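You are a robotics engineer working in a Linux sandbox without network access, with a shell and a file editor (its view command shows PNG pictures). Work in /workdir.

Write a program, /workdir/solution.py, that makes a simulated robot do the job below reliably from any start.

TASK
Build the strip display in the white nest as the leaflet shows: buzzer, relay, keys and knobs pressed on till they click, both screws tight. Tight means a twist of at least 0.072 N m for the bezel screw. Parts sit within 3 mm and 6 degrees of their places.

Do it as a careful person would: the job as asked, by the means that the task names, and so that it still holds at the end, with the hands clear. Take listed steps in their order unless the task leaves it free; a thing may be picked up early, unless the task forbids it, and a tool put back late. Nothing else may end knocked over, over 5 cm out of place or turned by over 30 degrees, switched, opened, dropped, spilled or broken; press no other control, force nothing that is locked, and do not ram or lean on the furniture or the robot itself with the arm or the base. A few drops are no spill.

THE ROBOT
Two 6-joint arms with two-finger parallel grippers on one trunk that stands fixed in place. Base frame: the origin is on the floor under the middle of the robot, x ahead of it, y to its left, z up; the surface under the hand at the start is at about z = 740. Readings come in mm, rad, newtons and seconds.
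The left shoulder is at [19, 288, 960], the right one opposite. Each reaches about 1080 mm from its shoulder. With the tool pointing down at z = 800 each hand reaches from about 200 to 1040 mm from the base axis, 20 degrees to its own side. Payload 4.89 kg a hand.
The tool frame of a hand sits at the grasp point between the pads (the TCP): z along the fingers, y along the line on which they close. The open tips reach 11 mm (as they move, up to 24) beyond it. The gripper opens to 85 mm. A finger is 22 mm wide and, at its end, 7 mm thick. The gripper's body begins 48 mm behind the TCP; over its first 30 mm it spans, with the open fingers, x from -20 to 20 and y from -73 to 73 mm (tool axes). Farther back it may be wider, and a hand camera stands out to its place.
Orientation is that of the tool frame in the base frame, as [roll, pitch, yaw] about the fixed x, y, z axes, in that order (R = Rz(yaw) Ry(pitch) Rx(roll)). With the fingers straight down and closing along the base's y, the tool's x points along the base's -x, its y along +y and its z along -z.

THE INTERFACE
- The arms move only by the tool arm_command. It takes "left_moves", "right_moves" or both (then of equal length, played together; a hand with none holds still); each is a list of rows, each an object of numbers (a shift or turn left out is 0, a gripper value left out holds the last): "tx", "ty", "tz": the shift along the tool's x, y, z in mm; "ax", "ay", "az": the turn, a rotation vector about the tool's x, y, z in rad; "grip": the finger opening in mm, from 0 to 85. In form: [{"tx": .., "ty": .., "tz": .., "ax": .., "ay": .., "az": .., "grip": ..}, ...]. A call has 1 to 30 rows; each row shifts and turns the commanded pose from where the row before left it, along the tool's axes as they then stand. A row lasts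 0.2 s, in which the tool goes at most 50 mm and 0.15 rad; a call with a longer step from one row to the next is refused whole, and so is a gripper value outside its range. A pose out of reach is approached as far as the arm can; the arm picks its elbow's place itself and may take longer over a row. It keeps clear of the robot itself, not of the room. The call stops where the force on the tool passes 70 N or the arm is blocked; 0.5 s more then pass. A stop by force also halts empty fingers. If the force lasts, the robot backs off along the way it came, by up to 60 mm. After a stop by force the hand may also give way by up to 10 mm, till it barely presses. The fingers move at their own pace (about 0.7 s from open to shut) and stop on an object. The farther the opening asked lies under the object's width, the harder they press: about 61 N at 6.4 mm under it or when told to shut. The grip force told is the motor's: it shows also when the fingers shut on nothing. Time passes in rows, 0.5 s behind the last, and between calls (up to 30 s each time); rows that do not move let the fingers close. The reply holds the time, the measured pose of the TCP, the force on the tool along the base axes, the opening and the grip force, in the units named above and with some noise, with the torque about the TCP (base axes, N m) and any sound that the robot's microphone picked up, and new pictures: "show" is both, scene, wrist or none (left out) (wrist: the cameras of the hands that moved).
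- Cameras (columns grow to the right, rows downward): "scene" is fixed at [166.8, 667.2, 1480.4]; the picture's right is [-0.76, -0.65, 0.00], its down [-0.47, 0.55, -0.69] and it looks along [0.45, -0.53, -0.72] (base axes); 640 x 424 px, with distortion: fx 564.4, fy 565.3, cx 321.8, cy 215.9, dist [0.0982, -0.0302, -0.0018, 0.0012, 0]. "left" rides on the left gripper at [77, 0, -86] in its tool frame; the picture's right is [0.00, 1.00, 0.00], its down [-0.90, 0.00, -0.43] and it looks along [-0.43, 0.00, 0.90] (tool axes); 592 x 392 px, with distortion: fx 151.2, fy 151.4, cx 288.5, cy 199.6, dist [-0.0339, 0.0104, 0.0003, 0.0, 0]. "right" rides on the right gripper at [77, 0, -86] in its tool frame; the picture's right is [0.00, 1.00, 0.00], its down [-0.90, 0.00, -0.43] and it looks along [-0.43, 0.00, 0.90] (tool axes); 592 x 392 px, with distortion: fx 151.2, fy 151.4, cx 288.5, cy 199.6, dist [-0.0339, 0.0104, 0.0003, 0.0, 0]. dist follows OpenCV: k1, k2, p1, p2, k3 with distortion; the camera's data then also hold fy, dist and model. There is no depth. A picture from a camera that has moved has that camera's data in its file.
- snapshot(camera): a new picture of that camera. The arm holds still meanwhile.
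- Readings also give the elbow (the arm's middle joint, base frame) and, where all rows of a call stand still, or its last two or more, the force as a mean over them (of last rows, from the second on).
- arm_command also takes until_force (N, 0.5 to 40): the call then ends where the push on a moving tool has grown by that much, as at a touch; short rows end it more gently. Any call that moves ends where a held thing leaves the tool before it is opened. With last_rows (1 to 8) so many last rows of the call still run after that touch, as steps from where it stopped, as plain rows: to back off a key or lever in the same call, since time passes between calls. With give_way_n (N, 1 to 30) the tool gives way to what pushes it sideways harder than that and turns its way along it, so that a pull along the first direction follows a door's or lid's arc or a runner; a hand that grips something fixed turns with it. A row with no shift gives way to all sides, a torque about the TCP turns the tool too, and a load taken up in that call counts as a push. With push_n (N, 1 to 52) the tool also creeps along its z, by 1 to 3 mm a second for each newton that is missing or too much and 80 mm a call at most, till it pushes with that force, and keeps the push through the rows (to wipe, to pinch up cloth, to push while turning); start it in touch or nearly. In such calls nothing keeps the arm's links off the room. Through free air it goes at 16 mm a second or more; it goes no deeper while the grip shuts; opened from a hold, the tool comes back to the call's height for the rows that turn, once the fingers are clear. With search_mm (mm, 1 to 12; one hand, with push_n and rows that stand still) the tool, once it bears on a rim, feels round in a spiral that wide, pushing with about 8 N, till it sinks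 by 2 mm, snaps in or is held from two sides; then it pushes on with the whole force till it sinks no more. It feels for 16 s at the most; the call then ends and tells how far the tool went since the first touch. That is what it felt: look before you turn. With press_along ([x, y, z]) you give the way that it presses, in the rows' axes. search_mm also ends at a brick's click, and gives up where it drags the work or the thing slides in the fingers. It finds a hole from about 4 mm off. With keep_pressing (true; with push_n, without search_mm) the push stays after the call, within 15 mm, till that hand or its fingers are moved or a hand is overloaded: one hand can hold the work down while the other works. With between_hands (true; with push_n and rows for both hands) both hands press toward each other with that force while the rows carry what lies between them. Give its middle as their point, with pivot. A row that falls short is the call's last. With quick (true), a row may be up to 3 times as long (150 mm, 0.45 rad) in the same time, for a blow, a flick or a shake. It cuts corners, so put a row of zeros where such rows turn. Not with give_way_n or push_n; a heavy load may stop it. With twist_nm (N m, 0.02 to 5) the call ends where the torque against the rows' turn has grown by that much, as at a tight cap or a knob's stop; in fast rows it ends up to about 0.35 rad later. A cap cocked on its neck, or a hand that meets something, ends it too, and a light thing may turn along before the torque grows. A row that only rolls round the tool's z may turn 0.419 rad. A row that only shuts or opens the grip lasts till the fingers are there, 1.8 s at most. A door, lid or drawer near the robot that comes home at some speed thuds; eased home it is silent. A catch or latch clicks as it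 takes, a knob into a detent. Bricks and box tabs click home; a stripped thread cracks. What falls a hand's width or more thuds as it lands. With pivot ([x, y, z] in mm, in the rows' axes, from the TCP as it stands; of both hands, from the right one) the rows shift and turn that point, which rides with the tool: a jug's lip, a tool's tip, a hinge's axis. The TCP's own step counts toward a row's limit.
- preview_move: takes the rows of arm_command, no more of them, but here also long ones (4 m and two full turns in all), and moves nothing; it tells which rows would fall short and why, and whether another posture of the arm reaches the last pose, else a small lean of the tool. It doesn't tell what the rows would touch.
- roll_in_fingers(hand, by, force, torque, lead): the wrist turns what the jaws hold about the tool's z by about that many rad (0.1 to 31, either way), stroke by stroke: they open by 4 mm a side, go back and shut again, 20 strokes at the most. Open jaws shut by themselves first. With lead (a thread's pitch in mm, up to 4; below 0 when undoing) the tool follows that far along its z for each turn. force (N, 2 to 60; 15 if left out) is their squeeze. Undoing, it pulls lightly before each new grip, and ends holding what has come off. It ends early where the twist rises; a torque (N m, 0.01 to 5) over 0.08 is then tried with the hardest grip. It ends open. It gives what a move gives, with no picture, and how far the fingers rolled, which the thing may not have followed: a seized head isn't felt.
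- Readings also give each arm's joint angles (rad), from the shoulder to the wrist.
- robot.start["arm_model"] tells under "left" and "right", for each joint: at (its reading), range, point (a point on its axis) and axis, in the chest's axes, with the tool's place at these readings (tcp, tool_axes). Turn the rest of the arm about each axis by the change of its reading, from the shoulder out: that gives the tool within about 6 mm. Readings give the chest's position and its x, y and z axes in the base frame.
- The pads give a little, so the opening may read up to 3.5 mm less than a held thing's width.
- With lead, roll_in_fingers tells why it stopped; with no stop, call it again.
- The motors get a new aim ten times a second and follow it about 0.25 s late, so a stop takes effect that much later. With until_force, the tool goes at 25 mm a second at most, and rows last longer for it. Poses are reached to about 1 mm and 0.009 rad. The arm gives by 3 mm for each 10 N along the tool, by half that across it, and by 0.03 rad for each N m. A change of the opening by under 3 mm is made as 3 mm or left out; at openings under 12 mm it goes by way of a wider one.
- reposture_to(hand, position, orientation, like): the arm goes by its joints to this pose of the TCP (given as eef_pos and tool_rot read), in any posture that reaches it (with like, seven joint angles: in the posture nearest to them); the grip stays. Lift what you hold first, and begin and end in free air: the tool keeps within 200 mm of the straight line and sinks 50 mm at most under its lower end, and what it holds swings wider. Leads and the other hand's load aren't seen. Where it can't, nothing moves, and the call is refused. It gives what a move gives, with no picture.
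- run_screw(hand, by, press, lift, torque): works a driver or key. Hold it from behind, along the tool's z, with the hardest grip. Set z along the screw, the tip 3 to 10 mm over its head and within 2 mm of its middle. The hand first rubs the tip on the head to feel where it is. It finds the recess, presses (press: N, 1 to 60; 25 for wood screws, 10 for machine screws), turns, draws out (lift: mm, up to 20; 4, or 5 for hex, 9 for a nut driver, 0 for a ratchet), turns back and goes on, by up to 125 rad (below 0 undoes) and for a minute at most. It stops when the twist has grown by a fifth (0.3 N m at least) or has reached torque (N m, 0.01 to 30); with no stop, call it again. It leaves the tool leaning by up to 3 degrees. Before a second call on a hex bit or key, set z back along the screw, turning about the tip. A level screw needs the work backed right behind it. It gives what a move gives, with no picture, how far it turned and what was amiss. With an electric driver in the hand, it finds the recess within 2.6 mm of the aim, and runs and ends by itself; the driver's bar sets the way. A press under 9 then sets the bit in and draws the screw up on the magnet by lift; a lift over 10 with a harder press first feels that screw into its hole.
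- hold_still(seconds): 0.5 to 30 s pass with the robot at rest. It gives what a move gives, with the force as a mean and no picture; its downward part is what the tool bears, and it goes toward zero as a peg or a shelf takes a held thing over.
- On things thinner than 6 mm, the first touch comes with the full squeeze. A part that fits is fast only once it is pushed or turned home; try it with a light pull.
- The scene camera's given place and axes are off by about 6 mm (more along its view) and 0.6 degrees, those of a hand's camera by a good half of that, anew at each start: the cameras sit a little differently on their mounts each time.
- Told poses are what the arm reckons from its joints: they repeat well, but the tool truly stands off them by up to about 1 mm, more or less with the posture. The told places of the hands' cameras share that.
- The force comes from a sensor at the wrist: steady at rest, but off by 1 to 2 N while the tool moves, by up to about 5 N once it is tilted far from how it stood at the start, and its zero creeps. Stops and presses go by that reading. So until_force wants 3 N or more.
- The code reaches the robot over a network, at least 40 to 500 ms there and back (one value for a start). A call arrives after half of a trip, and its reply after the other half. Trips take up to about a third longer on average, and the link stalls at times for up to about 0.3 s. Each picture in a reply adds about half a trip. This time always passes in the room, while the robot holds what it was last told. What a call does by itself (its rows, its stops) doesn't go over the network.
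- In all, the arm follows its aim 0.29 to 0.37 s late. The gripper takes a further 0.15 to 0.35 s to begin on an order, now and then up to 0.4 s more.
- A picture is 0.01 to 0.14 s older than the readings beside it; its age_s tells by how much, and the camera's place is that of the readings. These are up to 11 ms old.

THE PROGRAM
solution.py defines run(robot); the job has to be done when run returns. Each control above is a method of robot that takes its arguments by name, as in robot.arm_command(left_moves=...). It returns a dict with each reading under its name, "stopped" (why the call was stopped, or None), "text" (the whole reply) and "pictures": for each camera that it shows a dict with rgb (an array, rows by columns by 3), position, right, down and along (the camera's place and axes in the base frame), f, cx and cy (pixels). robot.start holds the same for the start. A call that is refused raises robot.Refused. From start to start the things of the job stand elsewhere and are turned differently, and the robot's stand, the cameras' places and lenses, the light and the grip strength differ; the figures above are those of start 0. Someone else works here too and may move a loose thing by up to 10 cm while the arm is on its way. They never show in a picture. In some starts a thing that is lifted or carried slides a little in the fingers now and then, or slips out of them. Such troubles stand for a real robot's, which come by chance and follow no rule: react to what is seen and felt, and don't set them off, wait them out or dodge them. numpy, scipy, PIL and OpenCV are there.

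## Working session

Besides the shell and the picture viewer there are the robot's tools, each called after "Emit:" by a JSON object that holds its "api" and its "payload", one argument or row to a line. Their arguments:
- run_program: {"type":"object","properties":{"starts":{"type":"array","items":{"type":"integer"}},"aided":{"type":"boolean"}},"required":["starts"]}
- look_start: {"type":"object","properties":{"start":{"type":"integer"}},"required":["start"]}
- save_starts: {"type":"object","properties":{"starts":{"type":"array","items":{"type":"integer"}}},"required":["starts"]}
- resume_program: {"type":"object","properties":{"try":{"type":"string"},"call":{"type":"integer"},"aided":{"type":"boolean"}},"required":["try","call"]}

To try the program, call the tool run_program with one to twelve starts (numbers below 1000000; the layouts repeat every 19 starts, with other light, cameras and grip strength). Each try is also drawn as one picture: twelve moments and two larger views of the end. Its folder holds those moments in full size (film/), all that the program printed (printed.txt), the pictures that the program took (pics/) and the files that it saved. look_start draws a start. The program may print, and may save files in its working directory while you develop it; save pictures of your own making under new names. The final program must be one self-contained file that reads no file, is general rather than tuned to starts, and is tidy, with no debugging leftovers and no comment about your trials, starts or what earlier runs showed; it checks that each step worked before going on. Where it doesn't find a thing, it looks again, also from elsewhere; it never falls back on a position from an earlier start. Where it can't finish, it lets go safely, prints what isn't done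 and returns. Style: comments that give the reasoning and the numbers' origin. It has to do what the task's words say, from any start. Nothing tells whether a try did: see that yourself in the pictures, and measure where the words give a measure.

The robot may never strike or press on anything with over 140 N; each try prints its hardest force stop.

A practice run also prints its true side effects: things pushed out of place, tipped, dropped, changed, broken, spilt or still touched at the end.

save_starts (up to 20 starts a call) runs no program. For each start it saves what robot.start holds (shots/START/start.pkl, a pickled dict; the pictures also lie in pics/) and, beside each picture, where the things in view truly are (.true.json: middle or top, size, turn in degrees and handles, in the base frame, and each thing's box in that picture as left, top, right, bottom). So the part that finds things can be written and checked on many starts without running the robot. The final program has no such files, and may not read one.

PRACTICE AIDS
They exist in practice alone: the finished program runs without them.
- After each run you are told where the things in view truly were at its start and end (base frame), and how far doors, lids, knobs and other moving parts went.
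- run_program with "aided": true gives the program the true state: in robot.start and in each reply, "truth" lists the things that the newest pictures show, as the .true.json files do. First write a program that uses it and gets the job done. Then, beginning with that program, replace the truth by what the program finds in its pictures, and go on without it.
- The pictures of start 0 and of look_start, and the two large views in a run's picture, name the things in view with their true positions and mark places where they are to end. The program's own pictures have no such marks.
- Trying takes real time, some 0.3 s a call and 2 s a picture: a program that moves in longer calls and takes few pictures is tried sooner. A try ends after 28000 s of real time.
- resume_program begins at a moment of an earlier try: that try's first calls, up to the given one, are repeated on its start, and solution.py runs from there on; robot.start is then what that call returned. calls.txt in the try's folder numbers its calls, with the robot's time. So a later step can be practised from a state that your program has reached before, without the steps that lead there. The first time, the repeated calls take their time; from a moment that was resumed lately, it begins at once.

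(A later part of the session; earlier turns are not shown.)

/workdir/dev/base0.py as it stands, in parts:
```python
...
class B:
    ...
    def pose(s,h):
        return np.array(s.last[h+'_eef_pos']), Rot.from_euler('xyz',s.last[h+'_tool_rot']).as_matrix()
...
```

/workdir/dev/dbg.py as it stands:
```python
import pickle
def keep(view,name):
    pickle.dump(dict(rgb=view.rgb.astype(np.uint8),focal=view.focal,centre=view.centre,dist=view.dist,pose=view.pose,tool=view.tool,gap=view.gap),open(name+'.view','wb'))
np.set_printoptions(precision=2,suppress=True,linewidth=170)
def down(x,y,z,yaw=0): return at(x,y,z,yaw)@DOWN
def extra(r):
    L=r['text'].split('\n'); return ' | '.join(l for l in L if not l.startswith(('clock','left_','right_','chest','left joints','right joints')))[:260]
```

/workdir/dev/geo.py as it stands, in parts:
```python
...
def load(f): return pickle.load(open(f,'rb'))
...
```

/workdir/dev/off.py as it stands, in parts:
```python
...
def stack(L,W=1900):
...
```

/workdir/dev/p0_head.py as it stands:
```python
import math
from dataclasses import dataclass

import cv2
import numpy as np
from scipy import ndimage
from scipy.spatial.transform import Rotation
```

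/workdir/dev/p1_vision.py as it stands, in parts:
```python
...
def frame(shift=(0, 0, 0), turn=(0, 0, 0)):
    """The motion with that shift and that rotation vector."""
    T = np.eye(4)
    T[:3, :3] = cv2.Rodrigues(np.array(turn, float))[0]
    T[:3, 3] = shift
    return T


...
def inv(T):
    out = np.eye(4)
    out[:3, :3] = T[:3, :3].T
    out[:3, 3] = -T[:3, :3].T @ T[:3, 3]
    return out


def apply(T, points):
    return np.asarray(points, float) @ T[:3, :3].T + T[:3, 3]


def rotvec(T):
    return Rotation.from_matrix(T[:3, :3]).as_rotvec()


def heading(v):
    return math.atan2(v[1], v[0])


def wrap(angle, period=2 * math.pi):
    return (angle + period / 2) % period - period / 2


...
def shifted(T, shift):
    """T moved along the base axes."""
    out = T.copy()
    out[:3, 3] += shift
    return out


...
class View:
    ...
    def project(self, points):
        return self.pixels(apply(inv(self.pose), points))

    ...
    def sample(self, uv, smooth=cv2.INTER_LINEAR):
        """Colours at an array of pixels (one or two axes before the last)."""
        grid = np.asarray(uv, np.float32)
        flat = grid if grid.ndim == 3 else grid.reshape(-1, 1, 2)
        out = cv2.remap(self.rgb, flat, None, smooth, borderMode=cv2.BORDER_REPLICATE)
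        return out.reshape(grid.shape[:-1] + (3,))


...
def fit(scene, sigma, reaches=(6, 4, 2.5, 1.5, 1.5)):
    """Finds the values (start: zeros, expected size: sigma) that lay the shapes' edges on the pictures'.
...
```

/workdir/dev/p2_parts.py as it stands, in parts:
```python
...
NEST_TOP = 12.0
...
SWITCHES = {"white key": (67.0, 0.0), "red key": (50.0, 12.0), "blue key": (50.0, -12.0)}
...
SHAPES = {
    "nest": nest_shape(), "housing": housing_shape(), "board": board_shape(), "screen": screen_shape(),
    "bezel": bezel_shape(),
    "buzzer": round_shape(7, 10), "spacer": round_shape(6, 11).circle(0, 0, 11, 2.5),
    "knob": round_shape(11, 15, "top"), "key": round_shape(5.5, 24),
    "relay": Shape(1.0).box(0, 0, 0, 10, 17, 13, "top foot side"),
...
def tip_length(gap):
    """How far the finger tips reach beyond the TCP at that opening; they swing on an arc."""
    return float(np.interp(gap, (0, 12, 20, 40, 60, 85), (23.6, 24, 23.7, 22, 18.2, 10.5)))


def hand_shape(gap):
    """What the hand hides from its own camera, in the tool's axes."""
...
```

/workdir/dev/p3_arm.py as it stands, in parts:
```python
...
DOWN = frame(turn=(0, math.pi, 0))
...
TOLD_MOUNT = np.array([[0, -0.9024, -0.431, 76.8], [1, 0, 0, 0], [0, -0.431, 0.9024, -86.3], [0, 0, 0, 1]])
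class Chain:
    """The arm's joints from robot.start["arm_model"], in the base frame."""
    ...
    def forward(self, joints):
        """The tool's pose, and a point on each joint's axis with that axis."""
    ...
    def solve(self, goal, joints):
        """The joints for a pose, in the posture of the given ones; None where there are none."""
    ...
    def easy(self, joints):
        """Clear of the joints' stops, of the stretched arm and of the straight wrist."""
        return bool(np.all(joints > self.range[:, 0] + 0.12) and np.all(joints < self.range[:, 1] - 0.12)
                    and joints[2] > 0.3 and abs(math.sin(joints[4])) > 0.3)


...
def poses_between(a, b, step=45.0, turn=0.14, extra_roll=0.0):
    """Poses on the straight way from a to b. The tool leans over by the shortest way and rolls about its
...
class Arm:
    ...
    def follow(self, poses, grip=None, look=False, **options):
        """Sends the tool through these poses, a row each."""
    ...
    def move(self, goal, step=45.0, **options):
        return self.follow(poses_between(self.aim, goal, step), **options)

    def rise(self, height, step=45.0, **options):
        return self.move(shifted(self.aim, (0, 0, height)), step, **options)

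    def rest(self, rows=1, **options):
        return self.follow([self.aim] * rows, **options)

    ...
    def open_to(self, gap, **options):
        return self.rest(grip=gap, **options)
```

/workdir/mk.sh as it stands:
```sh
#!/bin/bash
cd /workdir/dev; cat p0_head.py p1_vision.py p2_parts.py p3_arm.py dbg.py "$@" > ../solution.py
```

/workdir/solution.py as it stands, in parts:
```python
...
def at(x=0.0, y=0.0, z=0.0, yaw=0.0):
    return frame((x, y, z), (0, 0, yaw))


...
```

View /workdir/tmp/o.png

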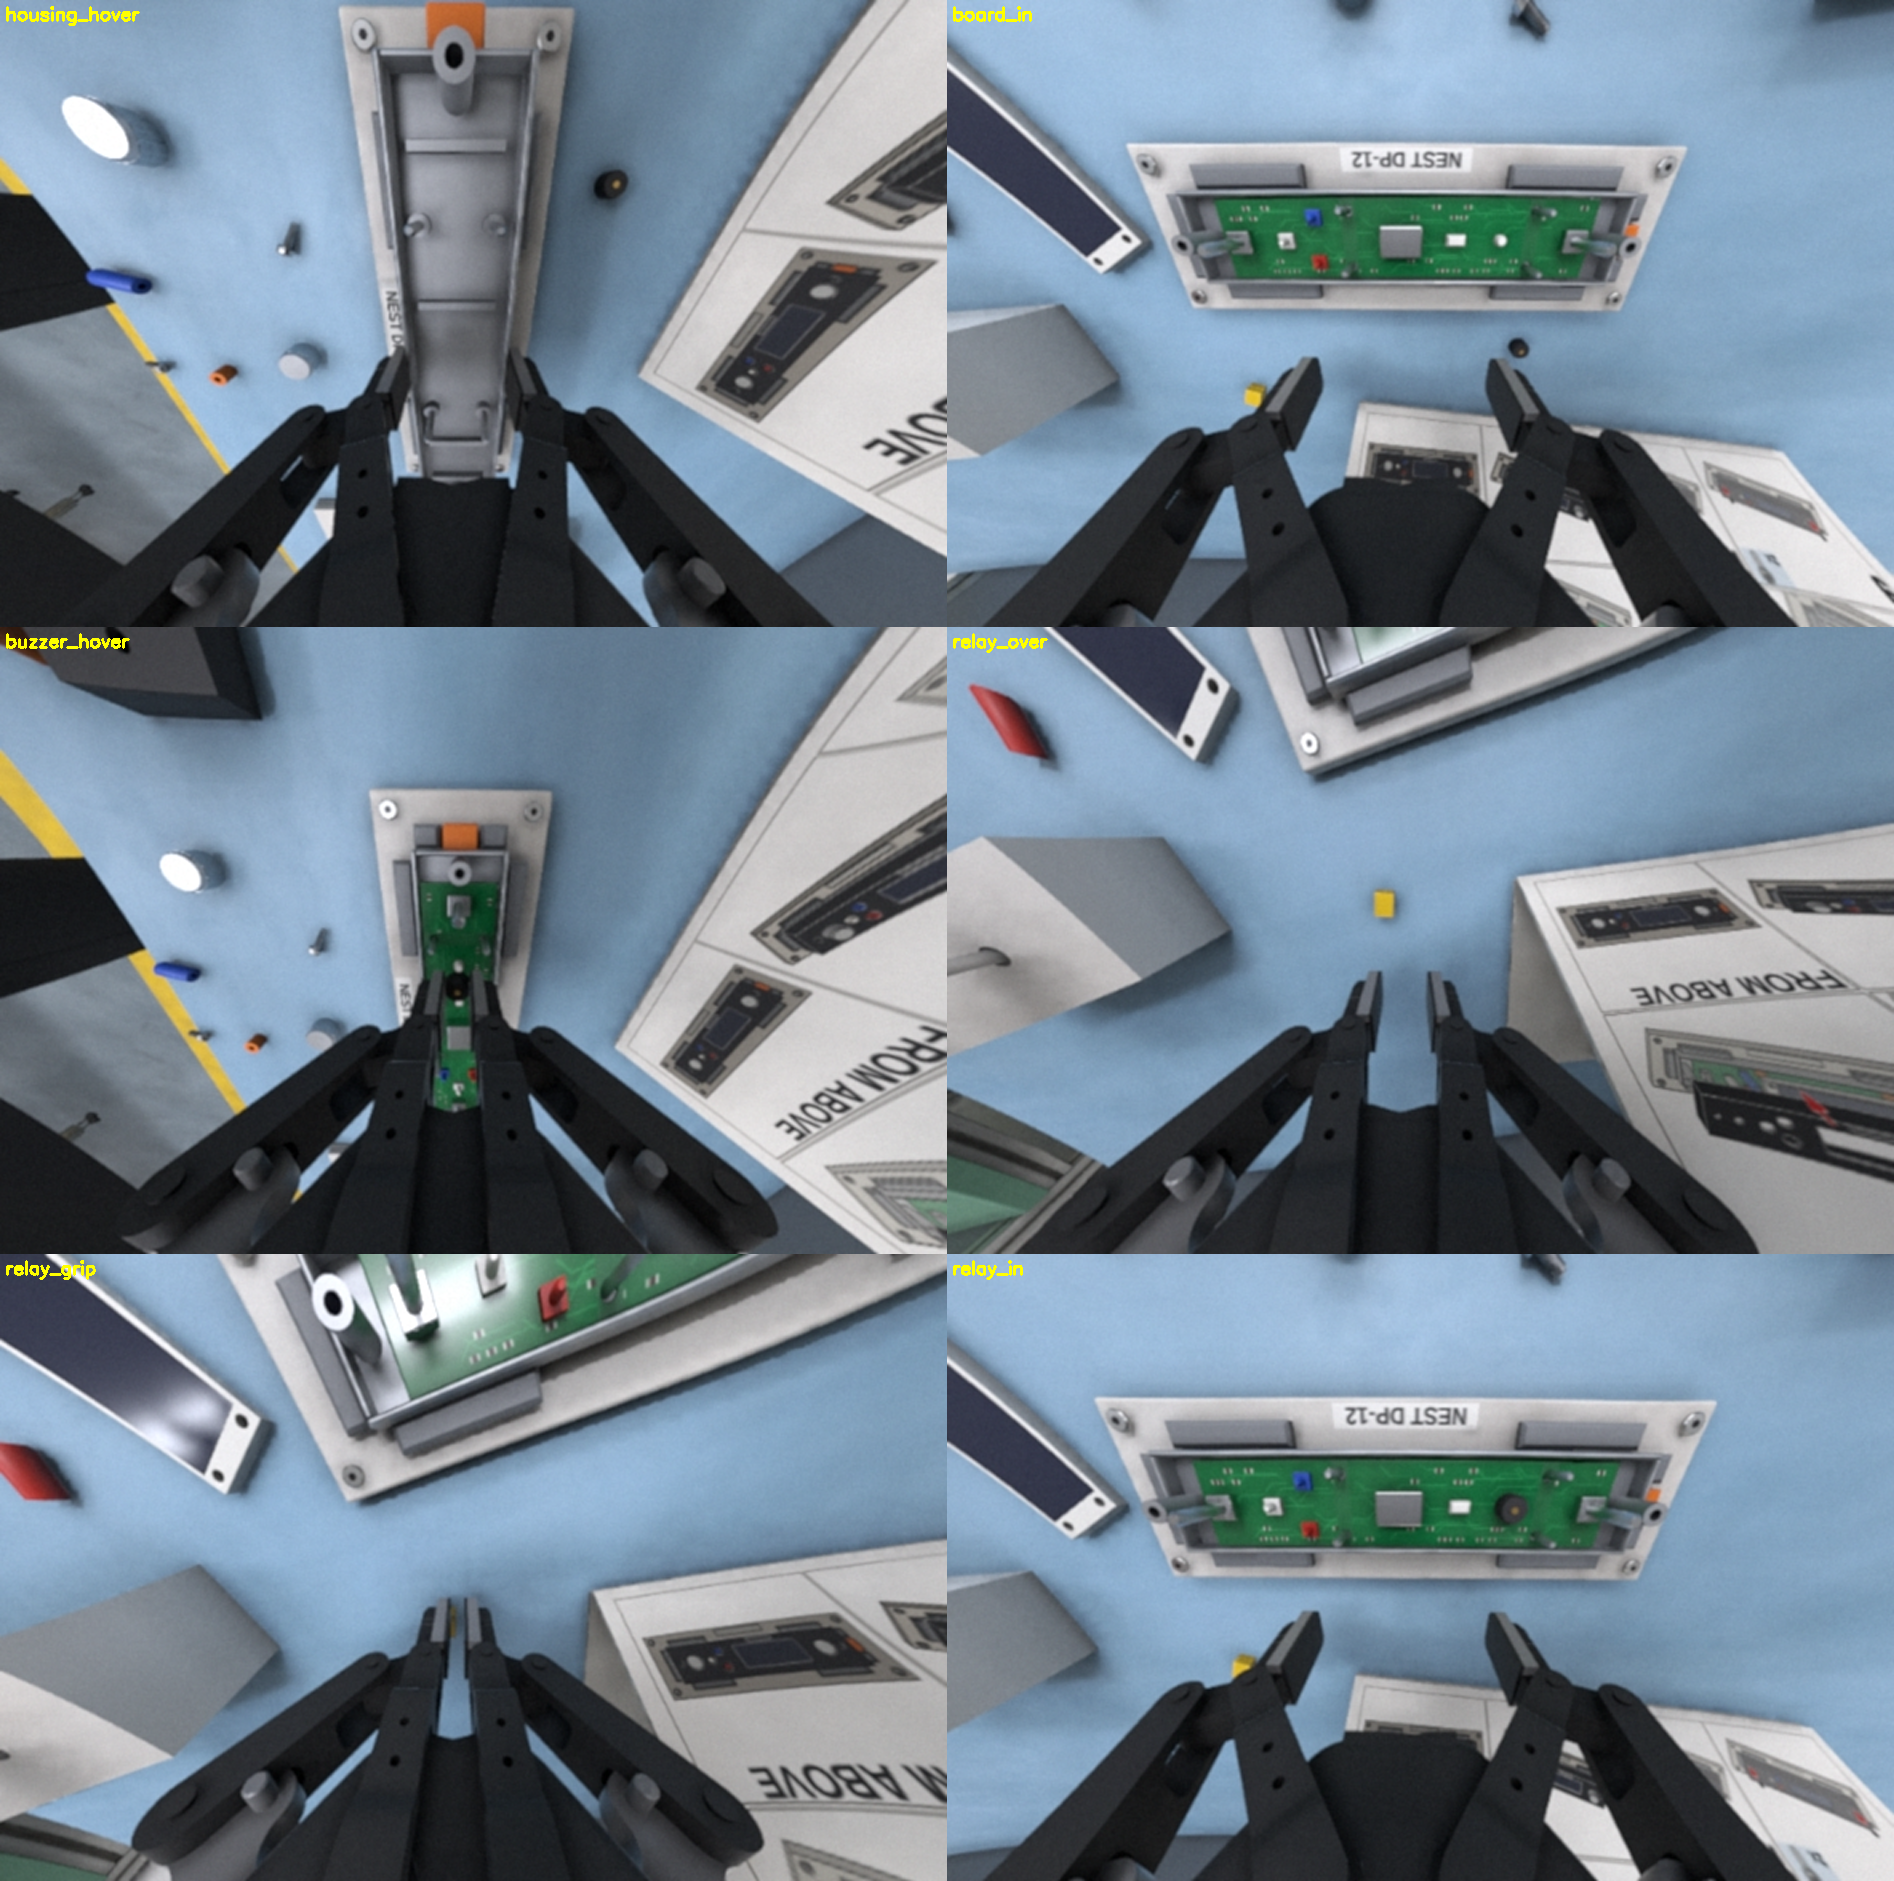

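```bash
cd /workdir
cat > tmp/t1.py <<'E'
exec(open('/workdir/dev/off.py').read()); exec(open('/workdir/dev/p2_parts.py').read()); exec(open('/workdir/dev/p3_arm.py').read())
import time
s=pickle.load(open('shots/0/start.pkl','rb'))
for side in ('left','right'):
    c=Chain(s['arm_model'][side],s); print(c.range.T, c.zero); q=np.array(s[side+'_joint angles'])[c.used]
    T,P,A=c.forward(q); print(T[:3,3],s[side+'_eef_pos']); print(np.c_[P,A])
c=Chain(s['arm_model']['left'],s); q=np.array(s['left_joint angles'])[c.used]
t=time.time(); print(c.solve(at(635,-3,806,-math.pi/2)@DOWN,q),time.time()-t)
for p in ((801.8,-125.5,819.8),(755,-118,778),(827,-150,795),(767,-131,766),(240,0,766),(240,200,766),(300,400,766),(450,-200,766)):
    print(p,c.solve(at(*p,-.3)@DOWN,q))
E
python3 tmp/t1.py
```

```text
[[-2.97 -1.66  0.03 -1.15 -2.97 -3.05]
 [ 2.97  1.95  2.86  4.76  2.97  3.05]] [0.3  0.17 1.64 1.81 1.57 0.3 ]
[ 546.21  127.21 1044.43] [546.5, 127.5, 1044.2]
[[  59.73  420.02  960.1     0.      0.     -1.  ]
 [  18.47  288.31  960.1     0.3     0.95    0.  ]
 [ 125.48  392.13 1379.09    0.3     0.95    0.  ]
 [ 489.03  278.22 1286.57   -0.3    -0.95   -0.  ]
 [ 451.06  157.01 1286.57    0.95   -0.3    -0.  ]
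 [ 546.4   127.18 1186.53    0.     -0.      1.  ]]
[[-2.97 -1.66  0.03 -1.15 -2.97 -3.05]
 [ 2.97  1.95  2.86  4.76  2.97  3.05]] [-0.1   0.42  1.43  1.85  1.57 -0.1 ]
[ 720.72 -352.69  997.96] [720.5, -352.5, 998.1]
[[  60.07 -419.98  960.1     0.      0.      1.  ]
 [  73.88 -282.67  960.1     0.1     0.99    0.  ]
 [ 233.56 -430.42 1347.98    0.1     0.99    0.  ]
 [ 608.47 -468.28 1239.93   -0.1    -0.99    0.  ]
 [ 621.29 -341.87 1239.93   -0.99    0.1     0.  ]
 [ 720.72 -352.24 1139.96   -0.     -0.     -1.  ]]
[ 0.45  0.73  1.47  2.19  1.57 -1.13] 0.0017752647399902344
(801.8, -125.5, 819.8) [0.49 1.44 0.02 1.46 1.57 0.19]
(755, -118, 778) [0.51 1.17 0.67 1.84 1.57 0.21]
(827, -150, 795) None
(767, -131, 766) [0.51 1.25 0.54 1.79 1.57 0.21]
(240, 0, 766) [0.87 0.37 2.29 2.66 1.57 0.57]
(240, 200, 766) [0.39 0.09 2.76 2.85 1.57 0.09]
(300, 400, 766) [-0.51 -0.02  2.88  2.86  1.57 -0.81]
(450, -200, 766) [0.83 0.82 1.41 2.23 1.57 0.52]
```

```bash
cd /workdir; cat >> dev/dbg.py <<'E'
def pack(r):
    r=dict(r); r['pictures']={k:{**p,'rgb':cv2.imencode('.png',np.ascontiguousarray(p['rgb']),[cv2.IMWRITE_PNG_COMPRESSION,1])[1]} for k,p in (r.get('pictures') or {}).items()}; return r
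def unpack(r):
    r=dict(r); r['pictures']={k:{**p,'rgb':cv2.imdecode(p['rgb'],-1)} for k,p in r['pictures'].items()}; return r
def read_tape(d):
    out=[]
    with open('/workdir/runs/%s/tape.pkl'%d,'rb') as f:
        while True:
            try: out.append(pickle.load(f))
            except (EOFError,pickle.UnpicklingError): return out
class TapeEnd(BaseException): pass
class Tape:
    def __init__(s,robot,src=None,upto=0,write=True):
        s.robot,s.n,s.upto=robot,0,upto; s.Refused=robot.Refused if robot else type('Refused',(Exception,),{})
        s.old=read_tape(src) if src else None
        s.file=open('tape.pkl','wb') if write else None
        s.start=unpack(s.old[0][2]) if src else robot.start; s.put(('start',{},pack(s.start)))
        global TAPE; TAPE=s
    def put(s,x):
        if s.file: pickle.dump(x,s.file); s.file.flush()
    def __getattr__(s,name):
        def call(**k):
            s.n+=1
            if s.old and s.n<=s.upto:
                if s.n>=len(s.old): raise TapeEnd()
                e=s.old[s.n]; s.put(e)
                if e[0]!=name or set(e[1])!=set(k): print('TAPE MISMATCH',s.n,name,list(k),e[0],list(e[1]))
                if isinstance(e[2],str): raise s.Refused(e[2])
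                return unpack(e[2])
            if s.robot is None: raise TapeEnd()
            try: r=getattr(s.robot,name)(**k)
            except s.Refused as e: s.put((name,k,str(e))); raise
            s.put((name,k,pack(r))); return r
        return call
import builtins
def say(*a):
    if TAPE.robot is None or TAPE.n>TAPE.upto: builtins.print('#%d'%TAPE.n,*a)
E
cat > mk.sh <<'E'
#!/bin/bash
# usage: [R=run:call] mk.sh files...
cd /workdir/dev; cat p0_head.py p1_vision.py p2_parts.py p3_arm.py dbg.py "$@" > ../solution.py
if [ -n "$R" ]; then A="'${R%:*}',${R#*:}"; else A="None"; fi
printf '\n_run=run\ndef run(robot): _run(Tape(robot,%s))\n' "$A" >> ../solution.py
E
cat > dev/xlib.py <<'E'
print=say
PI=math.pi
def covers(a,v): return [(hand_shape(v.gap),inv(a.mount))]
def calibrate(a,N0):
    V=[]
    for u,v,yaw,z in ((-80,0,0,65),(80,0,0,65),(40,0,-1.57,65),(0,30,0,130),(-40,0,1.57,65)):
        T=N0@at(u,v,z,yaw+math.pi/2)@DOWN@at(-60)
        a.move(T,look=True,grip=85); V.append(a.view)
    a.move(N0@at(0,0,60,math.pi/2)@DOWN,grip=0); a.move(N0@at(0,0,41,math.pi/2)@DOWN); a.rise(-12,.7,until_force=3)
    N0=N0.copy(); N0[2,3]=a.pose[2,3]-tip_length(0)-NEST_TOP; a.rise(40)
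    def scene(x):
        M=TOLD_MOUNT@frame(x[:3],x[3:6]); N=N0@at(x[6],x[7],0,x[8])
        return [(v,SHAPES['nest'],inv(v.tool@M)@N,[(hand_shape(v.gap),inv(M))]) for v in V]
    f=fit(scene,[4,4,4,.01,.01,.01,10,10,.05],(10,7,4,2.5,1.5,1.5)); x=f.values
    a.mount=TOLD_MOUNT@frame(x[:3],x[3:6]); a.nest=N0@at(x[6],x[7],0,x[8]); a.z=a.nest[2,3]; print('mount',a.mount[:3,3],a.nest[:3,3],f.share)
def refine(a,shape,T,sig=(3,3,.3,.05),cov=(),reaches=(5,3,2,1.5,1.5),post=np.eye(4)):
    v=a.view; C=inv(v.pose)
    f=fit(lambda x:[(v,shape,C@T@at(*x)@post,covers(a,v)+[(s,C@P) for s,P in cov])],sig,reaches)
    print('  refine',f.values*[1,1,1,1000],round(f.share,2),f.count); return T@at(*f.values)
def inhand(a,shape,H):
    v=a.view; C=inv(a.mount)
    f=fit(lambda x:[(v,shape,C@H@frame(x[:3],x[3:]),covers(a,v))],[1,1,1,.02,.02,.02],(3,2,1.5,1.5))
    print('  inhand',f.values*[1,1,1,1e3,1e3,1e3],round(f.share,2),f.count); return H@frame(f.values[:3],f.values[3:])
def feasible(a,P):
    q=a.joints
    for T in P:
        q=a.chain.solve(T,q)
        if q is None or not a.chain.easy(q): return False
    return True
def travel(a,G,z=835,**k):
    for ex in (0,2*PI,-2*PI):
        P=[];c=a.aim
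        for w,e in ((shifted(c,(0,0,max(0,z-c[2,3]))),0),(shifted(G,(0,0,max(0,z-G[2,3]))),ex),(G,0)):
            P+=poses_between(c,w,extra_roll=e); c=w
        if feasible(a,P): return a.follow(P,**k)
    raise Exception('no way %s'%G)
def over(a,name,T,yaw,grip,back=60,z=56):
    travel(a,at(*T[:2,3],a.z+z,yaw)@DOWN@at(-back),look=True,grip=grip); keep(a.view,name+'_over')
def grasp(a,name,T,g,width,under=6.4,grip_at=(0,0,0)):
    travel(a,shifted(g,(0,0,15)),z=790); a.move(g,3,until_force=6)
    r=a.open_to(max(0,width-under),look=True); keep(a.view,name+'_grip'); H=inv(a.pose)@T
    print(name,'gap',a.gap,r[a.side+'_gripper_force'],a.force,H[:3,3]); H[1,3]-=apply(H,grip_at)[1]
    a.rise(30,10); return H
def pick(a,name,T,grip_at,yaw,width,low,under=6.4,kind=None):
    over(a,name,T,yaw(T),width+12); T=refine(a,SHAPES[kind or name],T); T[2,3]=a.z
    if kind or name=='buzzer': T=at(*T[:3,3],yaw(T))
    return grasp(a,name,T,at(*apply(T,grip_at)[:2],a.z+low+tip_length(width),yaw(T))@DOWN,width,under,grip_at)
def where(a,H): return (inv(a.nest)@a.pose@H)[:3,3]
def down_to(a,G,H,hover,depth=6,f=5):
    a.move(shifted(G@inv(H),(0,0,hover)),10); print('  err',(a.pose@H)[:2,3]-G[:2,3],1000*rotvec(a.pose@H@inv(G)))
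    r=a.rise(-hover-depth,1,until_force=f); print('  touch',where(a,H),a.force,extra(r)[:20],r.get('heard'))
def press(a,H,n,rows=5,**k):
    r=a.rest(rows,push_n=n,**k); print('  press',n,where(a,H),a.force,extra(r)); return 'snap' in r['text'] or 'click' in r['text']
def check(a,name,x=0,yaw=math.pi/2,z=85):
    travel(a,a.nest@at(x,0,z,yaw)@DOWN@at(-60),look=True,grip=85); keep(a.view,name+'_in')
def park(a): travel(a,down(480,450 if a.side=='left' else -450,1050,0),z=900 if a.side=='left' else 1050)
def tilt_pose(P,yaw,t,low,z):
    "hand leaning by t (camera up if t>0) with its lowest pad corner at P's xy"
    G=at(0,0,0,yaw)@frame(turn=(0,t,0))@DOWN
    return shifted(G,np.r_[P[:2],z+low]-apply(G,(-10.7*np.sign(t),0,24.2)))
E
cat > dev/x3.py <<'E'
def lying(a,name,x,y,yaw):
    T=at(x,y,a.z+5.5,math.radians(yaw)); post=frame(turn=(0,PI/2,0))@at(0,0,-12)
    over(a,name,T,0,30,77,40); v=a.view
    g=np.arange(-25,25,.5); P=np.stack(np.broadcast_arrays(g[None]+x,g[:,None]+y,a.z+5.5),-1); c=np.log(v.sample(v.project(P))+8)
    d=c-np.median(c,(0,1)); m=np.linalg.norm(d-d.mean(2,keepdims=True),axis=2)>.16; lab,n=ndimage.label(m); m=lab==np.argmax(np.bincount(lab[m]))
    p=P[m][:,:2]; w,e=np.linalg.eigh(np.cov(p.T)); print(name,p.mean(0),np.sqrt(12*w),math.degrees(heading(e[:,1])))
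    T=refine(a,SHAPES['key'],at(*p.mean(0),a.z+5.5,heading(e[:,1])),post=post)
    yaw=wrap(heading(T[:3,0]),PI); T=at(*T[:2,3],a.z+5.5,yaw); dark=[]
    for i,back in enumerate((5,125)):
        travel(a,at(*T[:2,3],a.z+40,yaw)@DOWN@at(-back),z=780,look=True,grip=85); keep(a.view,name+'_end%d'%i); v=a.view
        sgn=(-1,1)[i]; dark.append(v.sample(v.project(apply(T,[(sgn*12,0,0),(sgn*12,3.8,0),(sgn*12,-3.8,0)]))).max(1))
    print(dark); r=[d[0]/d[1:].mean() for d in dark]
    if r[1]<r[0]: T=T@at(yaw=PI)
    return T,post     # x points to the closed end
def key(a,name,x,y,yaw,spot,place_yaw,off):
    T,post=lying(a,name,x,y,yaw); print('closed end towards',math.degrees(heading(T[:3,0])))
    yaw=wrap(heading(T[:3,0]),PI); a.open_to(22)
    H=grasp(a,name,T,at(*T[:2,3],a.z+1.2+24,yaw)@DOWN,11)
    T=at(*spot,a.z+5.5,PI); travel(a,shifted(T@inv(H),(0,0,8)),z=800); a.rise(-10,1,until_force=4); T=a.pose@H; print('  laid',T[:3,3]-(0,0,a.z)); a.open_to(22); a.rise(30)
    t=math.radians(55); g=tilt_pose(apply(T,(5,0,0)),0,-t,1.0,a.z)
    g=tilt_pose(apply(T,(5,0,0)),heading(T[:3,0]),t,1.0,a.z)
    return T,post,g
def run(robot):
    L,R=Arm(robot,'left'),Arm(robot,'right')
    L.move(down(480,450,1050)); R.move(down(600,-100,1000)); calibrate(R,at(635,0,740,-PI/2)); park(R)
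    a=L; a.move(down(600,0,900)); calibrate(a,at(635,0,740,-PI/2)); N=a.nest; z=a.z
    along=lambda T: heading(T[:3,0])
    H=pick(a,'housing',at(689,318,z,math.radians(-103)),(0,0,0),along,50,5,4)
    travel(a,N@at(0,0,40)@inv(H),look=True); H=inhand(a,SHAPES['housing'],H)
    down_to(a,N@at(0,0,12),H,12,f=8); a.open_to(62); a.rise(50)
    check(a,'housing'); A=refine(a,SHAPES['housing'],N@at(0,0,12))
    H=pick(a,'board',at(594,350,z,math.radians(91)),(2.9,0,0),along,16,3.5)
    travel(a,A@at(0,0,40)@inv(H),look=True); H=inhand(a,SHAPES['board'],H)
    down_to(a,A@at(0,0,9),H,25,3); a.open_to(28); a.rise(50)
    check(a,'board'); B=inv(N)@refine(a,SHAPES['board'],A@at(0,0,9)); A=inv(N)@A; print(A[:3,3],B[:3,3]); B[2,3]=21; A[2,3]=12
    H=pick(a,'buzzer',at(718,88,z),(0,0,0),lambda T:-1.57,14,2)
    travel(a,N@B@at(-52,0,22)@inv(H)); down_to(a,N@B@at(-52,0,2),H,10,3)
    for n in (10,15,20,25,30,40):
        if press(a,H,n): break
    a.open_to(26); a.rise(50); park(a); a=R; N=a.nest; travel(a,down(600,-150,900),z=1050)
    H=pick(a,'relay',at(767,-131,z,math.radians(-20)),(0,0,0),along,13,2)
    travel(a,N@B@at(-27.5,0,22)@inv(H),look=True); keep(a.view,'relay_hover'); down_to(a,N@B@at(-27.5,0,2),H,10,3)
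    for n in (10,15,20,25,30,40):
        if press(a,H,n): break
    a.open_to(26); a.rise(50); check(a,'relay')
    for name,x,y,yaw,pyaw,off in (('red key',622,-288,157,PI/2,0),('blue key',422,34,164,PI/2,0),('white key',550,-356,-55,0,-4)):
        T,post=lying(a,name,x,y,yaw); print('closed end towards',math.degrees(heading(T[:3,0])))
        a.open_to(22); H=grasp(a,name,T,at(*T[:2,3],a.z+1.2+24,wrap(heading(T[:3,0]),PI))@DOWN,11)
        T=at(520,-200,a.z+5.5,PI); 
        if abs(heading((T@inv(H))[:3,0]))<1: T=at(520,-200,a.z+5.5,PI*.6)
        T=at(520,-200,a.z+5.5,PI/2)
        travel(a,shifted(T@inv(H),(0,0,8)),z=800); a.rise(-10,1,until_force=4); T=a.pose@H; print('  laid',T[:3,3]-(0,0,a.z)); a.open_to(22); a.rise(30)
        g=tilt_pose(apply(T,(5,0,0)),heading(T[:3,0])-PI,-math.radians(55),1.0,a.z)
        if apply(g,(77,0,-86))[2]<apply(g,(-77,0,-86))[2]: print('camera down!')
        G=at(0,0,0,heading(T[:3,0])+PI)@DOWN@frame(turn=(0,0,0))
        g=at(0,0,0,heading(T[:3,0]))@frame(turn=(0,math.radians(55),0))@DOWN
        g=shifted(g,np.r_[apply(T,(5,0,0))[:2],a.z+1]-apply(g,(-10.7,0,24.2))); print(apply(g,(77,0,-86))-T[:3,3],g[:3,2])
        H=grasp(a,name+'_t',T@post,g,11,grip_at=(0,0,17))
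        K=at(520,-200,a.z,heading(T[:3,0])); travel(a,shifted(K@inv(H),(0,0,8)),z=800,look=True); keep(a.view,name+'_stand'); print((K@inv(H))[:3,2])
        a.rise(-11,.7,until_force=3); K=a.pose@H; print('  stood',K[:3,3]-(0,0,a.z),a.force); a.open_to(24); a.move(a.aim@at(0,0,-35),10)
        K=at(*K[:2,3],a.z); over(a,name+'_up',K,0,22); K=refine(a,SHAPES['key'],K); K=at(*K[:2,3],a.z)
        H=grasp(a,name+'_v',K,at(*K[:2,3],a.z+13+24)@DOWN@at(off),11)
        G=N@B@at(*SWITCHES[name],5.4,pyaw); travel(a,shifted(G@inv(H),(0,0,20)),look=True); keep(a.view,name+'_hover'); down_to(a,G,H,12,3)
        for n in (10,15,20,25,30,40):
            if press(a,H,n): break
        a.open_to(17); a.rise(40); check(a,name,50)
E
./mk.sh xlib.py x3.py
```

```text
(no output)
```

Emit:
{"api": "run_program", "payload": {
  "starts": [0],
  "aided": true
}}

```text
start 0: the program ran to its end; ended at 465 s after 190 calls; force stops 1, the hardest at 70 N; side effects: none; picture: runs/012_start0/film.png
truly, at the start (base frame, mm): rear housing middle [690.0, 324.0, 755.0], turned -103.0 degrees; circuit board middle [594.0, 350.0, 757.0], turned 91.0 degrees; orange spacer middle [455.0, -40.0, 745.0], turned -80.0 degrees; orange spacer middle [429.0, -160.0, 745.0], turned 143.0 degrees; orange spacer middle [520.0, -121.0, 745.0], turned 100.0 degrees; orange spacer middle [447.0, 200.0, 745.0], turned 54.0 degrees; screen module middle [599.0, -215.0, 744.0], turned -151.0 degrees; front bezel middle [505.0, 305.0, 752.0], turned -90.0 degrees; round buzzer middle [718.0, 88.0, 745.0], turned -45.0 degrees; yellow relay middle [767.0, -131.0, 745.0], turned -20.0 degrees; red key cap middle [622.0, -288.0, 745.0], turned 157.0 degrees; blue key cap middle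 [422.0, 34.0, 745.0], turned 164.0 degrees; white key cap middle [550.0, -356.0, 745.0], turned -55.0 degrees; bezel screw middle [536.0, 59.0, 743.0], turned 120.0 degrees; bezel screw middle [403.0, -34.0, 743.0], turned -131.0 degrees; silver knob middle [472.0, 107.0, 747.0], turned -19.0 degrees
truly, at the end (base frame, mm): rear housing middle [635.0, 7.0, 767.0], turned -90.0 degrees; circuit board middle [597.0, 33.0, 781.0], turned -51.0 degrees; orange spacer middle [455.0, -40.0, 745.0], turned -80.0 degrees; orange spacer middle [447.0, 200.0, 745.0], turned 54.0 degrees; screen module middle [599.0, -215.0, 744.0], turned -151.0 degrees; front bezel middle [505.0, 305.0, 752.0], turned -90.0 degrees; round buzzer middle [729.0, -1.0, 745.0], turned -54.0 degrees; red key cap middle [626.0, -44.0, 764.0], turned -114.0 degrees; blue key cap middle [621.0, -69.0, 764.0], turned 29.0 degrees; white key cap middle [638.0, -68.0, 768.0], turned -169.0 degrees; bezel screw middle [536.0, 59.0, 743.0], turned 120.0 degrees; bezel screw middle [403.0, -34.0, 743.0], turned -131.0 degrees; silver knob middle [472.0, 107.0, 747.0], turned -19.0 degrees; silver knob middle [525.0, -12.0, 747.0], turned -132.0 degrees; leaflet middle [900.0, 153.0, 873.0], turned -98.0 degrees; tool block middle [779.0, -439.0, 775.0], turned -91.0 degrees
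ss 10 [ 51.32 -12.53  29.  ] [-0.2 -1.5  9.6] hardest press of base, trunk or arm so far: 82 N | stops so far: 2, the hardest at 70 N
#146   press 15 [ 51.32 -12.43  28.6 ] [-2.1 -2.1 16.1] hardest press of base, trunk or arm so far: 82 N | stops so far: 2, the hardest at 70 N
#147   press 20 [ 51.62 -12.12  28.4 ] [-1.4 -3.1 19.8] hardest press of base, trunk or arm so far: 82 N | stops so far: 2, the hardest at 70 N
#148   press 25 [ 51.72 -11.27  28.3 ] [-1.4 -4.3 24.2] hardest press of base, trunk or arm so far: 82 N | stops so far: 2, the hardest at 70 N
#149   press 30 [ 51.62 -10.6   27.8 ] [-0.6 -5.9 28.3] hardest press of base, trunk or arm so far: 82 N | stops so far: 2, the hardest at 70 N
#150   press 40 [51.65 -9.81 22.41] [ 1.5 -5.4 32.2] hardest press of base, trunk or arm so far: 82 N | stops so far: 2, the hardest at 70 N
#154 white key [ 549.37 -355.3 ] [10.45 23.93] 124.33802642402856
#154   refine [-0.32 -0.03 -0.57  4.46] 0.86 78
#156 [array([ 84.11, 125.58, 127.83], dtype=float32), array([113.12, 109.06, 133.04], dtype=float32)]
#156 closed end towards -55.40615208369802
#160 white key gap 10.8 45.4 [0.5 0.  0.5] [-0.61  0.33 18.5 ]
#163   laid [ 520.33 -199.53    5.7 ]
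#165 camera down!
#165 [  0.09  44.97 130.34] [-0.   -0.82 -0.57]
#168 white key_t gap 10.8 49.0 [0.4 1.1 1.8] [ 3.03  0.07 35.36]
#170 [ 0.    0.57 -0.82]
#171   stood [ 520.2  -199.91    1.58] [ 0.2 -0.7  0.7]
#174   refine [ 0.25  0.72 -0.21  0.03] 0.87 52
#177 white key_v gap 10.8 45.5 [0.1 0.  0.8] [ 4.32  0.16 37.61]
#180   err [ 0.17 -0.05] [ 1.82 -0.09  1.2 ]
#181   touch [67.86 -1.36 23.61] [0.5 0.  0.3] hardest press of bas None
#182   press 10 [67.38 -0.38 17.22] [ 0.  -1.   9.8] hardest press of base, trunk or arm so far: 82 N | stops so far: 2, the hardest at 70 N
#183   press 15 [68.51  1.11 16.63] [ 2.  -1.8 14.3] hardest press of base, trunk or arm so far: 82 N | stops so far: 2, the hardest at 70 N
#184   press 20 [68.01  1.68 16.53] [ 2.5 -2.3 19. ] hardest press of base, trunk or arm so far: 82 N | stops so far: 2, the hardest at 70 N
#185   press 25 [68.01  1.68 16.53] [ 1.7 -3.  23.1] hardest press of base, trunk or arm so far: 82 N | stops so far: 2, the hardest at 70 N
#186   press 30 [67.63  1.98 16.74] [ 0.7 -3.6 29.7] hardest press of base, trunk or arm so far: 82 N | stops so far: 2, the hardest at 70 N
#187   press 40 [67.67  2.11 16.73] [-2.7 -5.1 38.1] hardest press of base, trunk or arm so far: 82 N | stops so far: 2, the hardest at 70 N
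```

```bash
cd /workdir; grep -v '^#[0-9]* *press' runs/012_start0/printed.txt | cut -c1-150 | head -64; grep press runs/012_start0/printed.txt | cut -c1-130 | head -8
```

```text
#11 mount [ 77.89   0.14 -87.32] [634.8    0.17 740.1 ] 0.994052676295667
#22 mount [ 77.37   2.63 -90.04] [635.13   0.58 739.1 ] 0.9949109414758269
#23   refine [-0.   -0.11  0.73 -7.35] 1.0 186
#26 housing gap 50.8 35.8 [ 0.3  0.2 -0.3] [-0.37  0.58 24.8 ]
#28   inhand [ 0.28 -0.25 -0.23 -7.53  4.05 -2.43] 0.99 174
#29   err [ 0.03 -0.35] [-1.8  -0.74 -2.49]
#30   touch [ 0.12 -0.09 11.77] [ 0.1  0.  -1.7] stopped in row 18 (l None
#33   refine [-0.52  0.28 -0.11  1.03] 1.0 331
#34   refine [ 0.64  0.07 -0.09 -1.61] 1.0 347
#37 board gap 16.1 50.3 [0.5 0.3 0.3] [ 3.23  0.5  27.7 ]
#39   inhand [ -0.29  -1.22  -1.82   4.23  -1.84 -17.57] 0.54 197
#40   err [-0.12  0.66] [6.29 0.38 1.41]
#41   touch [-1.07 -0.09 46.82] [0.6 0.3 0.9] stopped in row 5 (le None
#44   refine [ 1.42 -1.21  0.53 -8.53] 0.45 428
#44 [-0.52  0.28 11.89] [ 0.91 -0.93 21.42]
#45   refine [ 2.55 -1.18  0.    0.  ] 0.0 62
#48 buzzer gap 8.4 0.1 [0.5 0.4 0.2] [ 0.4   0.48 26.  ]
#51   err [ 0.66 -0.44] [-3.61  2.49 -0.38]
#52   touch [-50.59  -0.1   45.7 ] [-0.9  0.1  4.6] stopped in row 4 (le None
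#63   refine [ 0.12 -0.51  0.05 11.36] 1.0 73
#66 relay gap 5.9 0.0 [ 0.4 -0.4 -0.2] [ 5.   -7.86 56.93]
#69   err [-0.31 -0.27] [-1.37  3.72  4.18]
#70   touch [-26.42  -0.63  20.27] [0.4 0.  0.1] hardest press of bas None
#80 red key [ 622.45 -288.09] [12.14 25.28] 157.0380792771909
#80   refine [ 0.2  -0.11 -0.56  0.25] 0.91 78
#82 [array([97.43, 96.72, 96.83], dtype=float32), array([28.55, 63.2 , 69.16], dtype=float32)]
#82 closed end towards 157.0523375182461
#86 red key gap 10.8 46.8 [0.4 0.4 0.5] [-0.29 -0.45 19.8 ]
#89   laid [ 520.47 -199.43    5.6 ]
#91 camera down!
#91 [ -0.14  44.97 130.45] [ 0.   -0.82 -0.57]
#94 red key_t gap 11.2 39.4 [0.8 1.1 2.2] [ 2.88  0.1  35.43]
#96 [-0.    0.57 -0.82]
#97   stood [ 519.78 -199.74    3.98] [-0.3 -0.8  0.2]
#100   refine [ 0.67 -0.32 -0.09  0.01] 0.67 52
#103 red key_v gap 10.8 46.5 [ 0.7 -0.2  0.5] [ 0.3   0.19 36.9 ]
#106   err [ 0.85 -0.97] [-4.52 -1.35 -1.01]
#107   touch [52.39 10.92 40.5 ] [ 0.1 -1.1  1.9] hardest press of bas None
#117 blue key [422.09  33.63] [11.08 24.68] 163.41118371167516
#117   refine [ 0.36 -0.04 -0.62  3.23] 0.9 78
#119 [array([124.05, 140.44, 128.88], dtype=float32), array([ 46.44,  99.36, 104.68], dtype=float32)]
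#119 closed end towards 163.59648042499367
#123 blue key gap 10.8 47.3 [ 0.5 -0.1  1. ] [ 0.18 -0.68 18.6 ]
#126   laid [ 519.52 -200.27    5.3 ]
#128 camera down!
#128 [  0.02  44.97 130.75] [-0.   -0.82 -0.57]
#131 blue key_t gap 10.8 46.2 [0.3 0.6 1.5] [ 2.66 -0.59 35.47]
#133 [ 0.    0.58 -0.82]
#134   stood [ 520.1  -199.5     2.74] [ 0.4 -1.1  0.3]
#137   refine [ 1.02 -0.5  -0.15  0.02] 0.69 52
#140 blue key_v gap 10.8 48.2 [ 0.5 -0.5  0.3] [-0.22 -0.18 37.1 ]
#143   err [-0.43 -0.21] [2.07 0.07 2.27]
#144   touch [ 51.32 -13.11  29.4 ] [ 0.3 -0.1  2.9] hardest press of bas None
#154 white key [ 549.37 -355.3 ] [10.45 23.93] 124.33802642402856
#154   refine [-0.32 -0.03 -0.57  4.46] 0.86 78
#156 [array([ 84.11, 125.58, 127.83], dtype=float32), array([113.12, 109.06, 133.04], dtype=float32)]
#156 closed end towards -55.40615208369802
#160 white key gap 10.8 45.4 [0.5 0.  0.5] [-0.61  0.33 18.5 ]
#163   laid [ 520.33 -199.53    5.7 ]
#165 camera down!
#165 [  0.09  44.97 130.34] [-0.   -0.82 -0.57]
#168 white key_t gap 10.8 49.0 [0.4 1.1 1.8] [ 3.03  0.07 35.36]
#170 [ 0.    0.57 -0.82]
#171   stood [ 520.2  -199.91    1.58] [ 0.2 -0.7  0.7]
#53   press 10 [-50.58  -0.12  45.8 ] [-0.9  1.2 10.2] 
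#54   press 15 [-50.52  -0.02  45.7 ] [-2.   2.3 14.2] 
#55   press 20 [-50.52   0.03  45.6 ] [-3.1  2.5 18.9] 
#56   press 25 [-50.47   0.13  45.6 ] [-4.2  3.4 25.3] 
#57   press 30 [-50.47   0.23  45.5 ] [-5.1  3.9 29.3] 
#58   press 40 [-50.35   0.27  45.4 ] [-7.5  5.4 39.9] 
#70   touch [-26.42  -0.63  20.27] [0.4 0.  0.1] hardest press of bas None
#71   press 10 [-26.32  -0.83  19.67] [-1.7 -2.  11. ] hardest press of base, trunk or arm so far: 82 N | stops so far: 1
```

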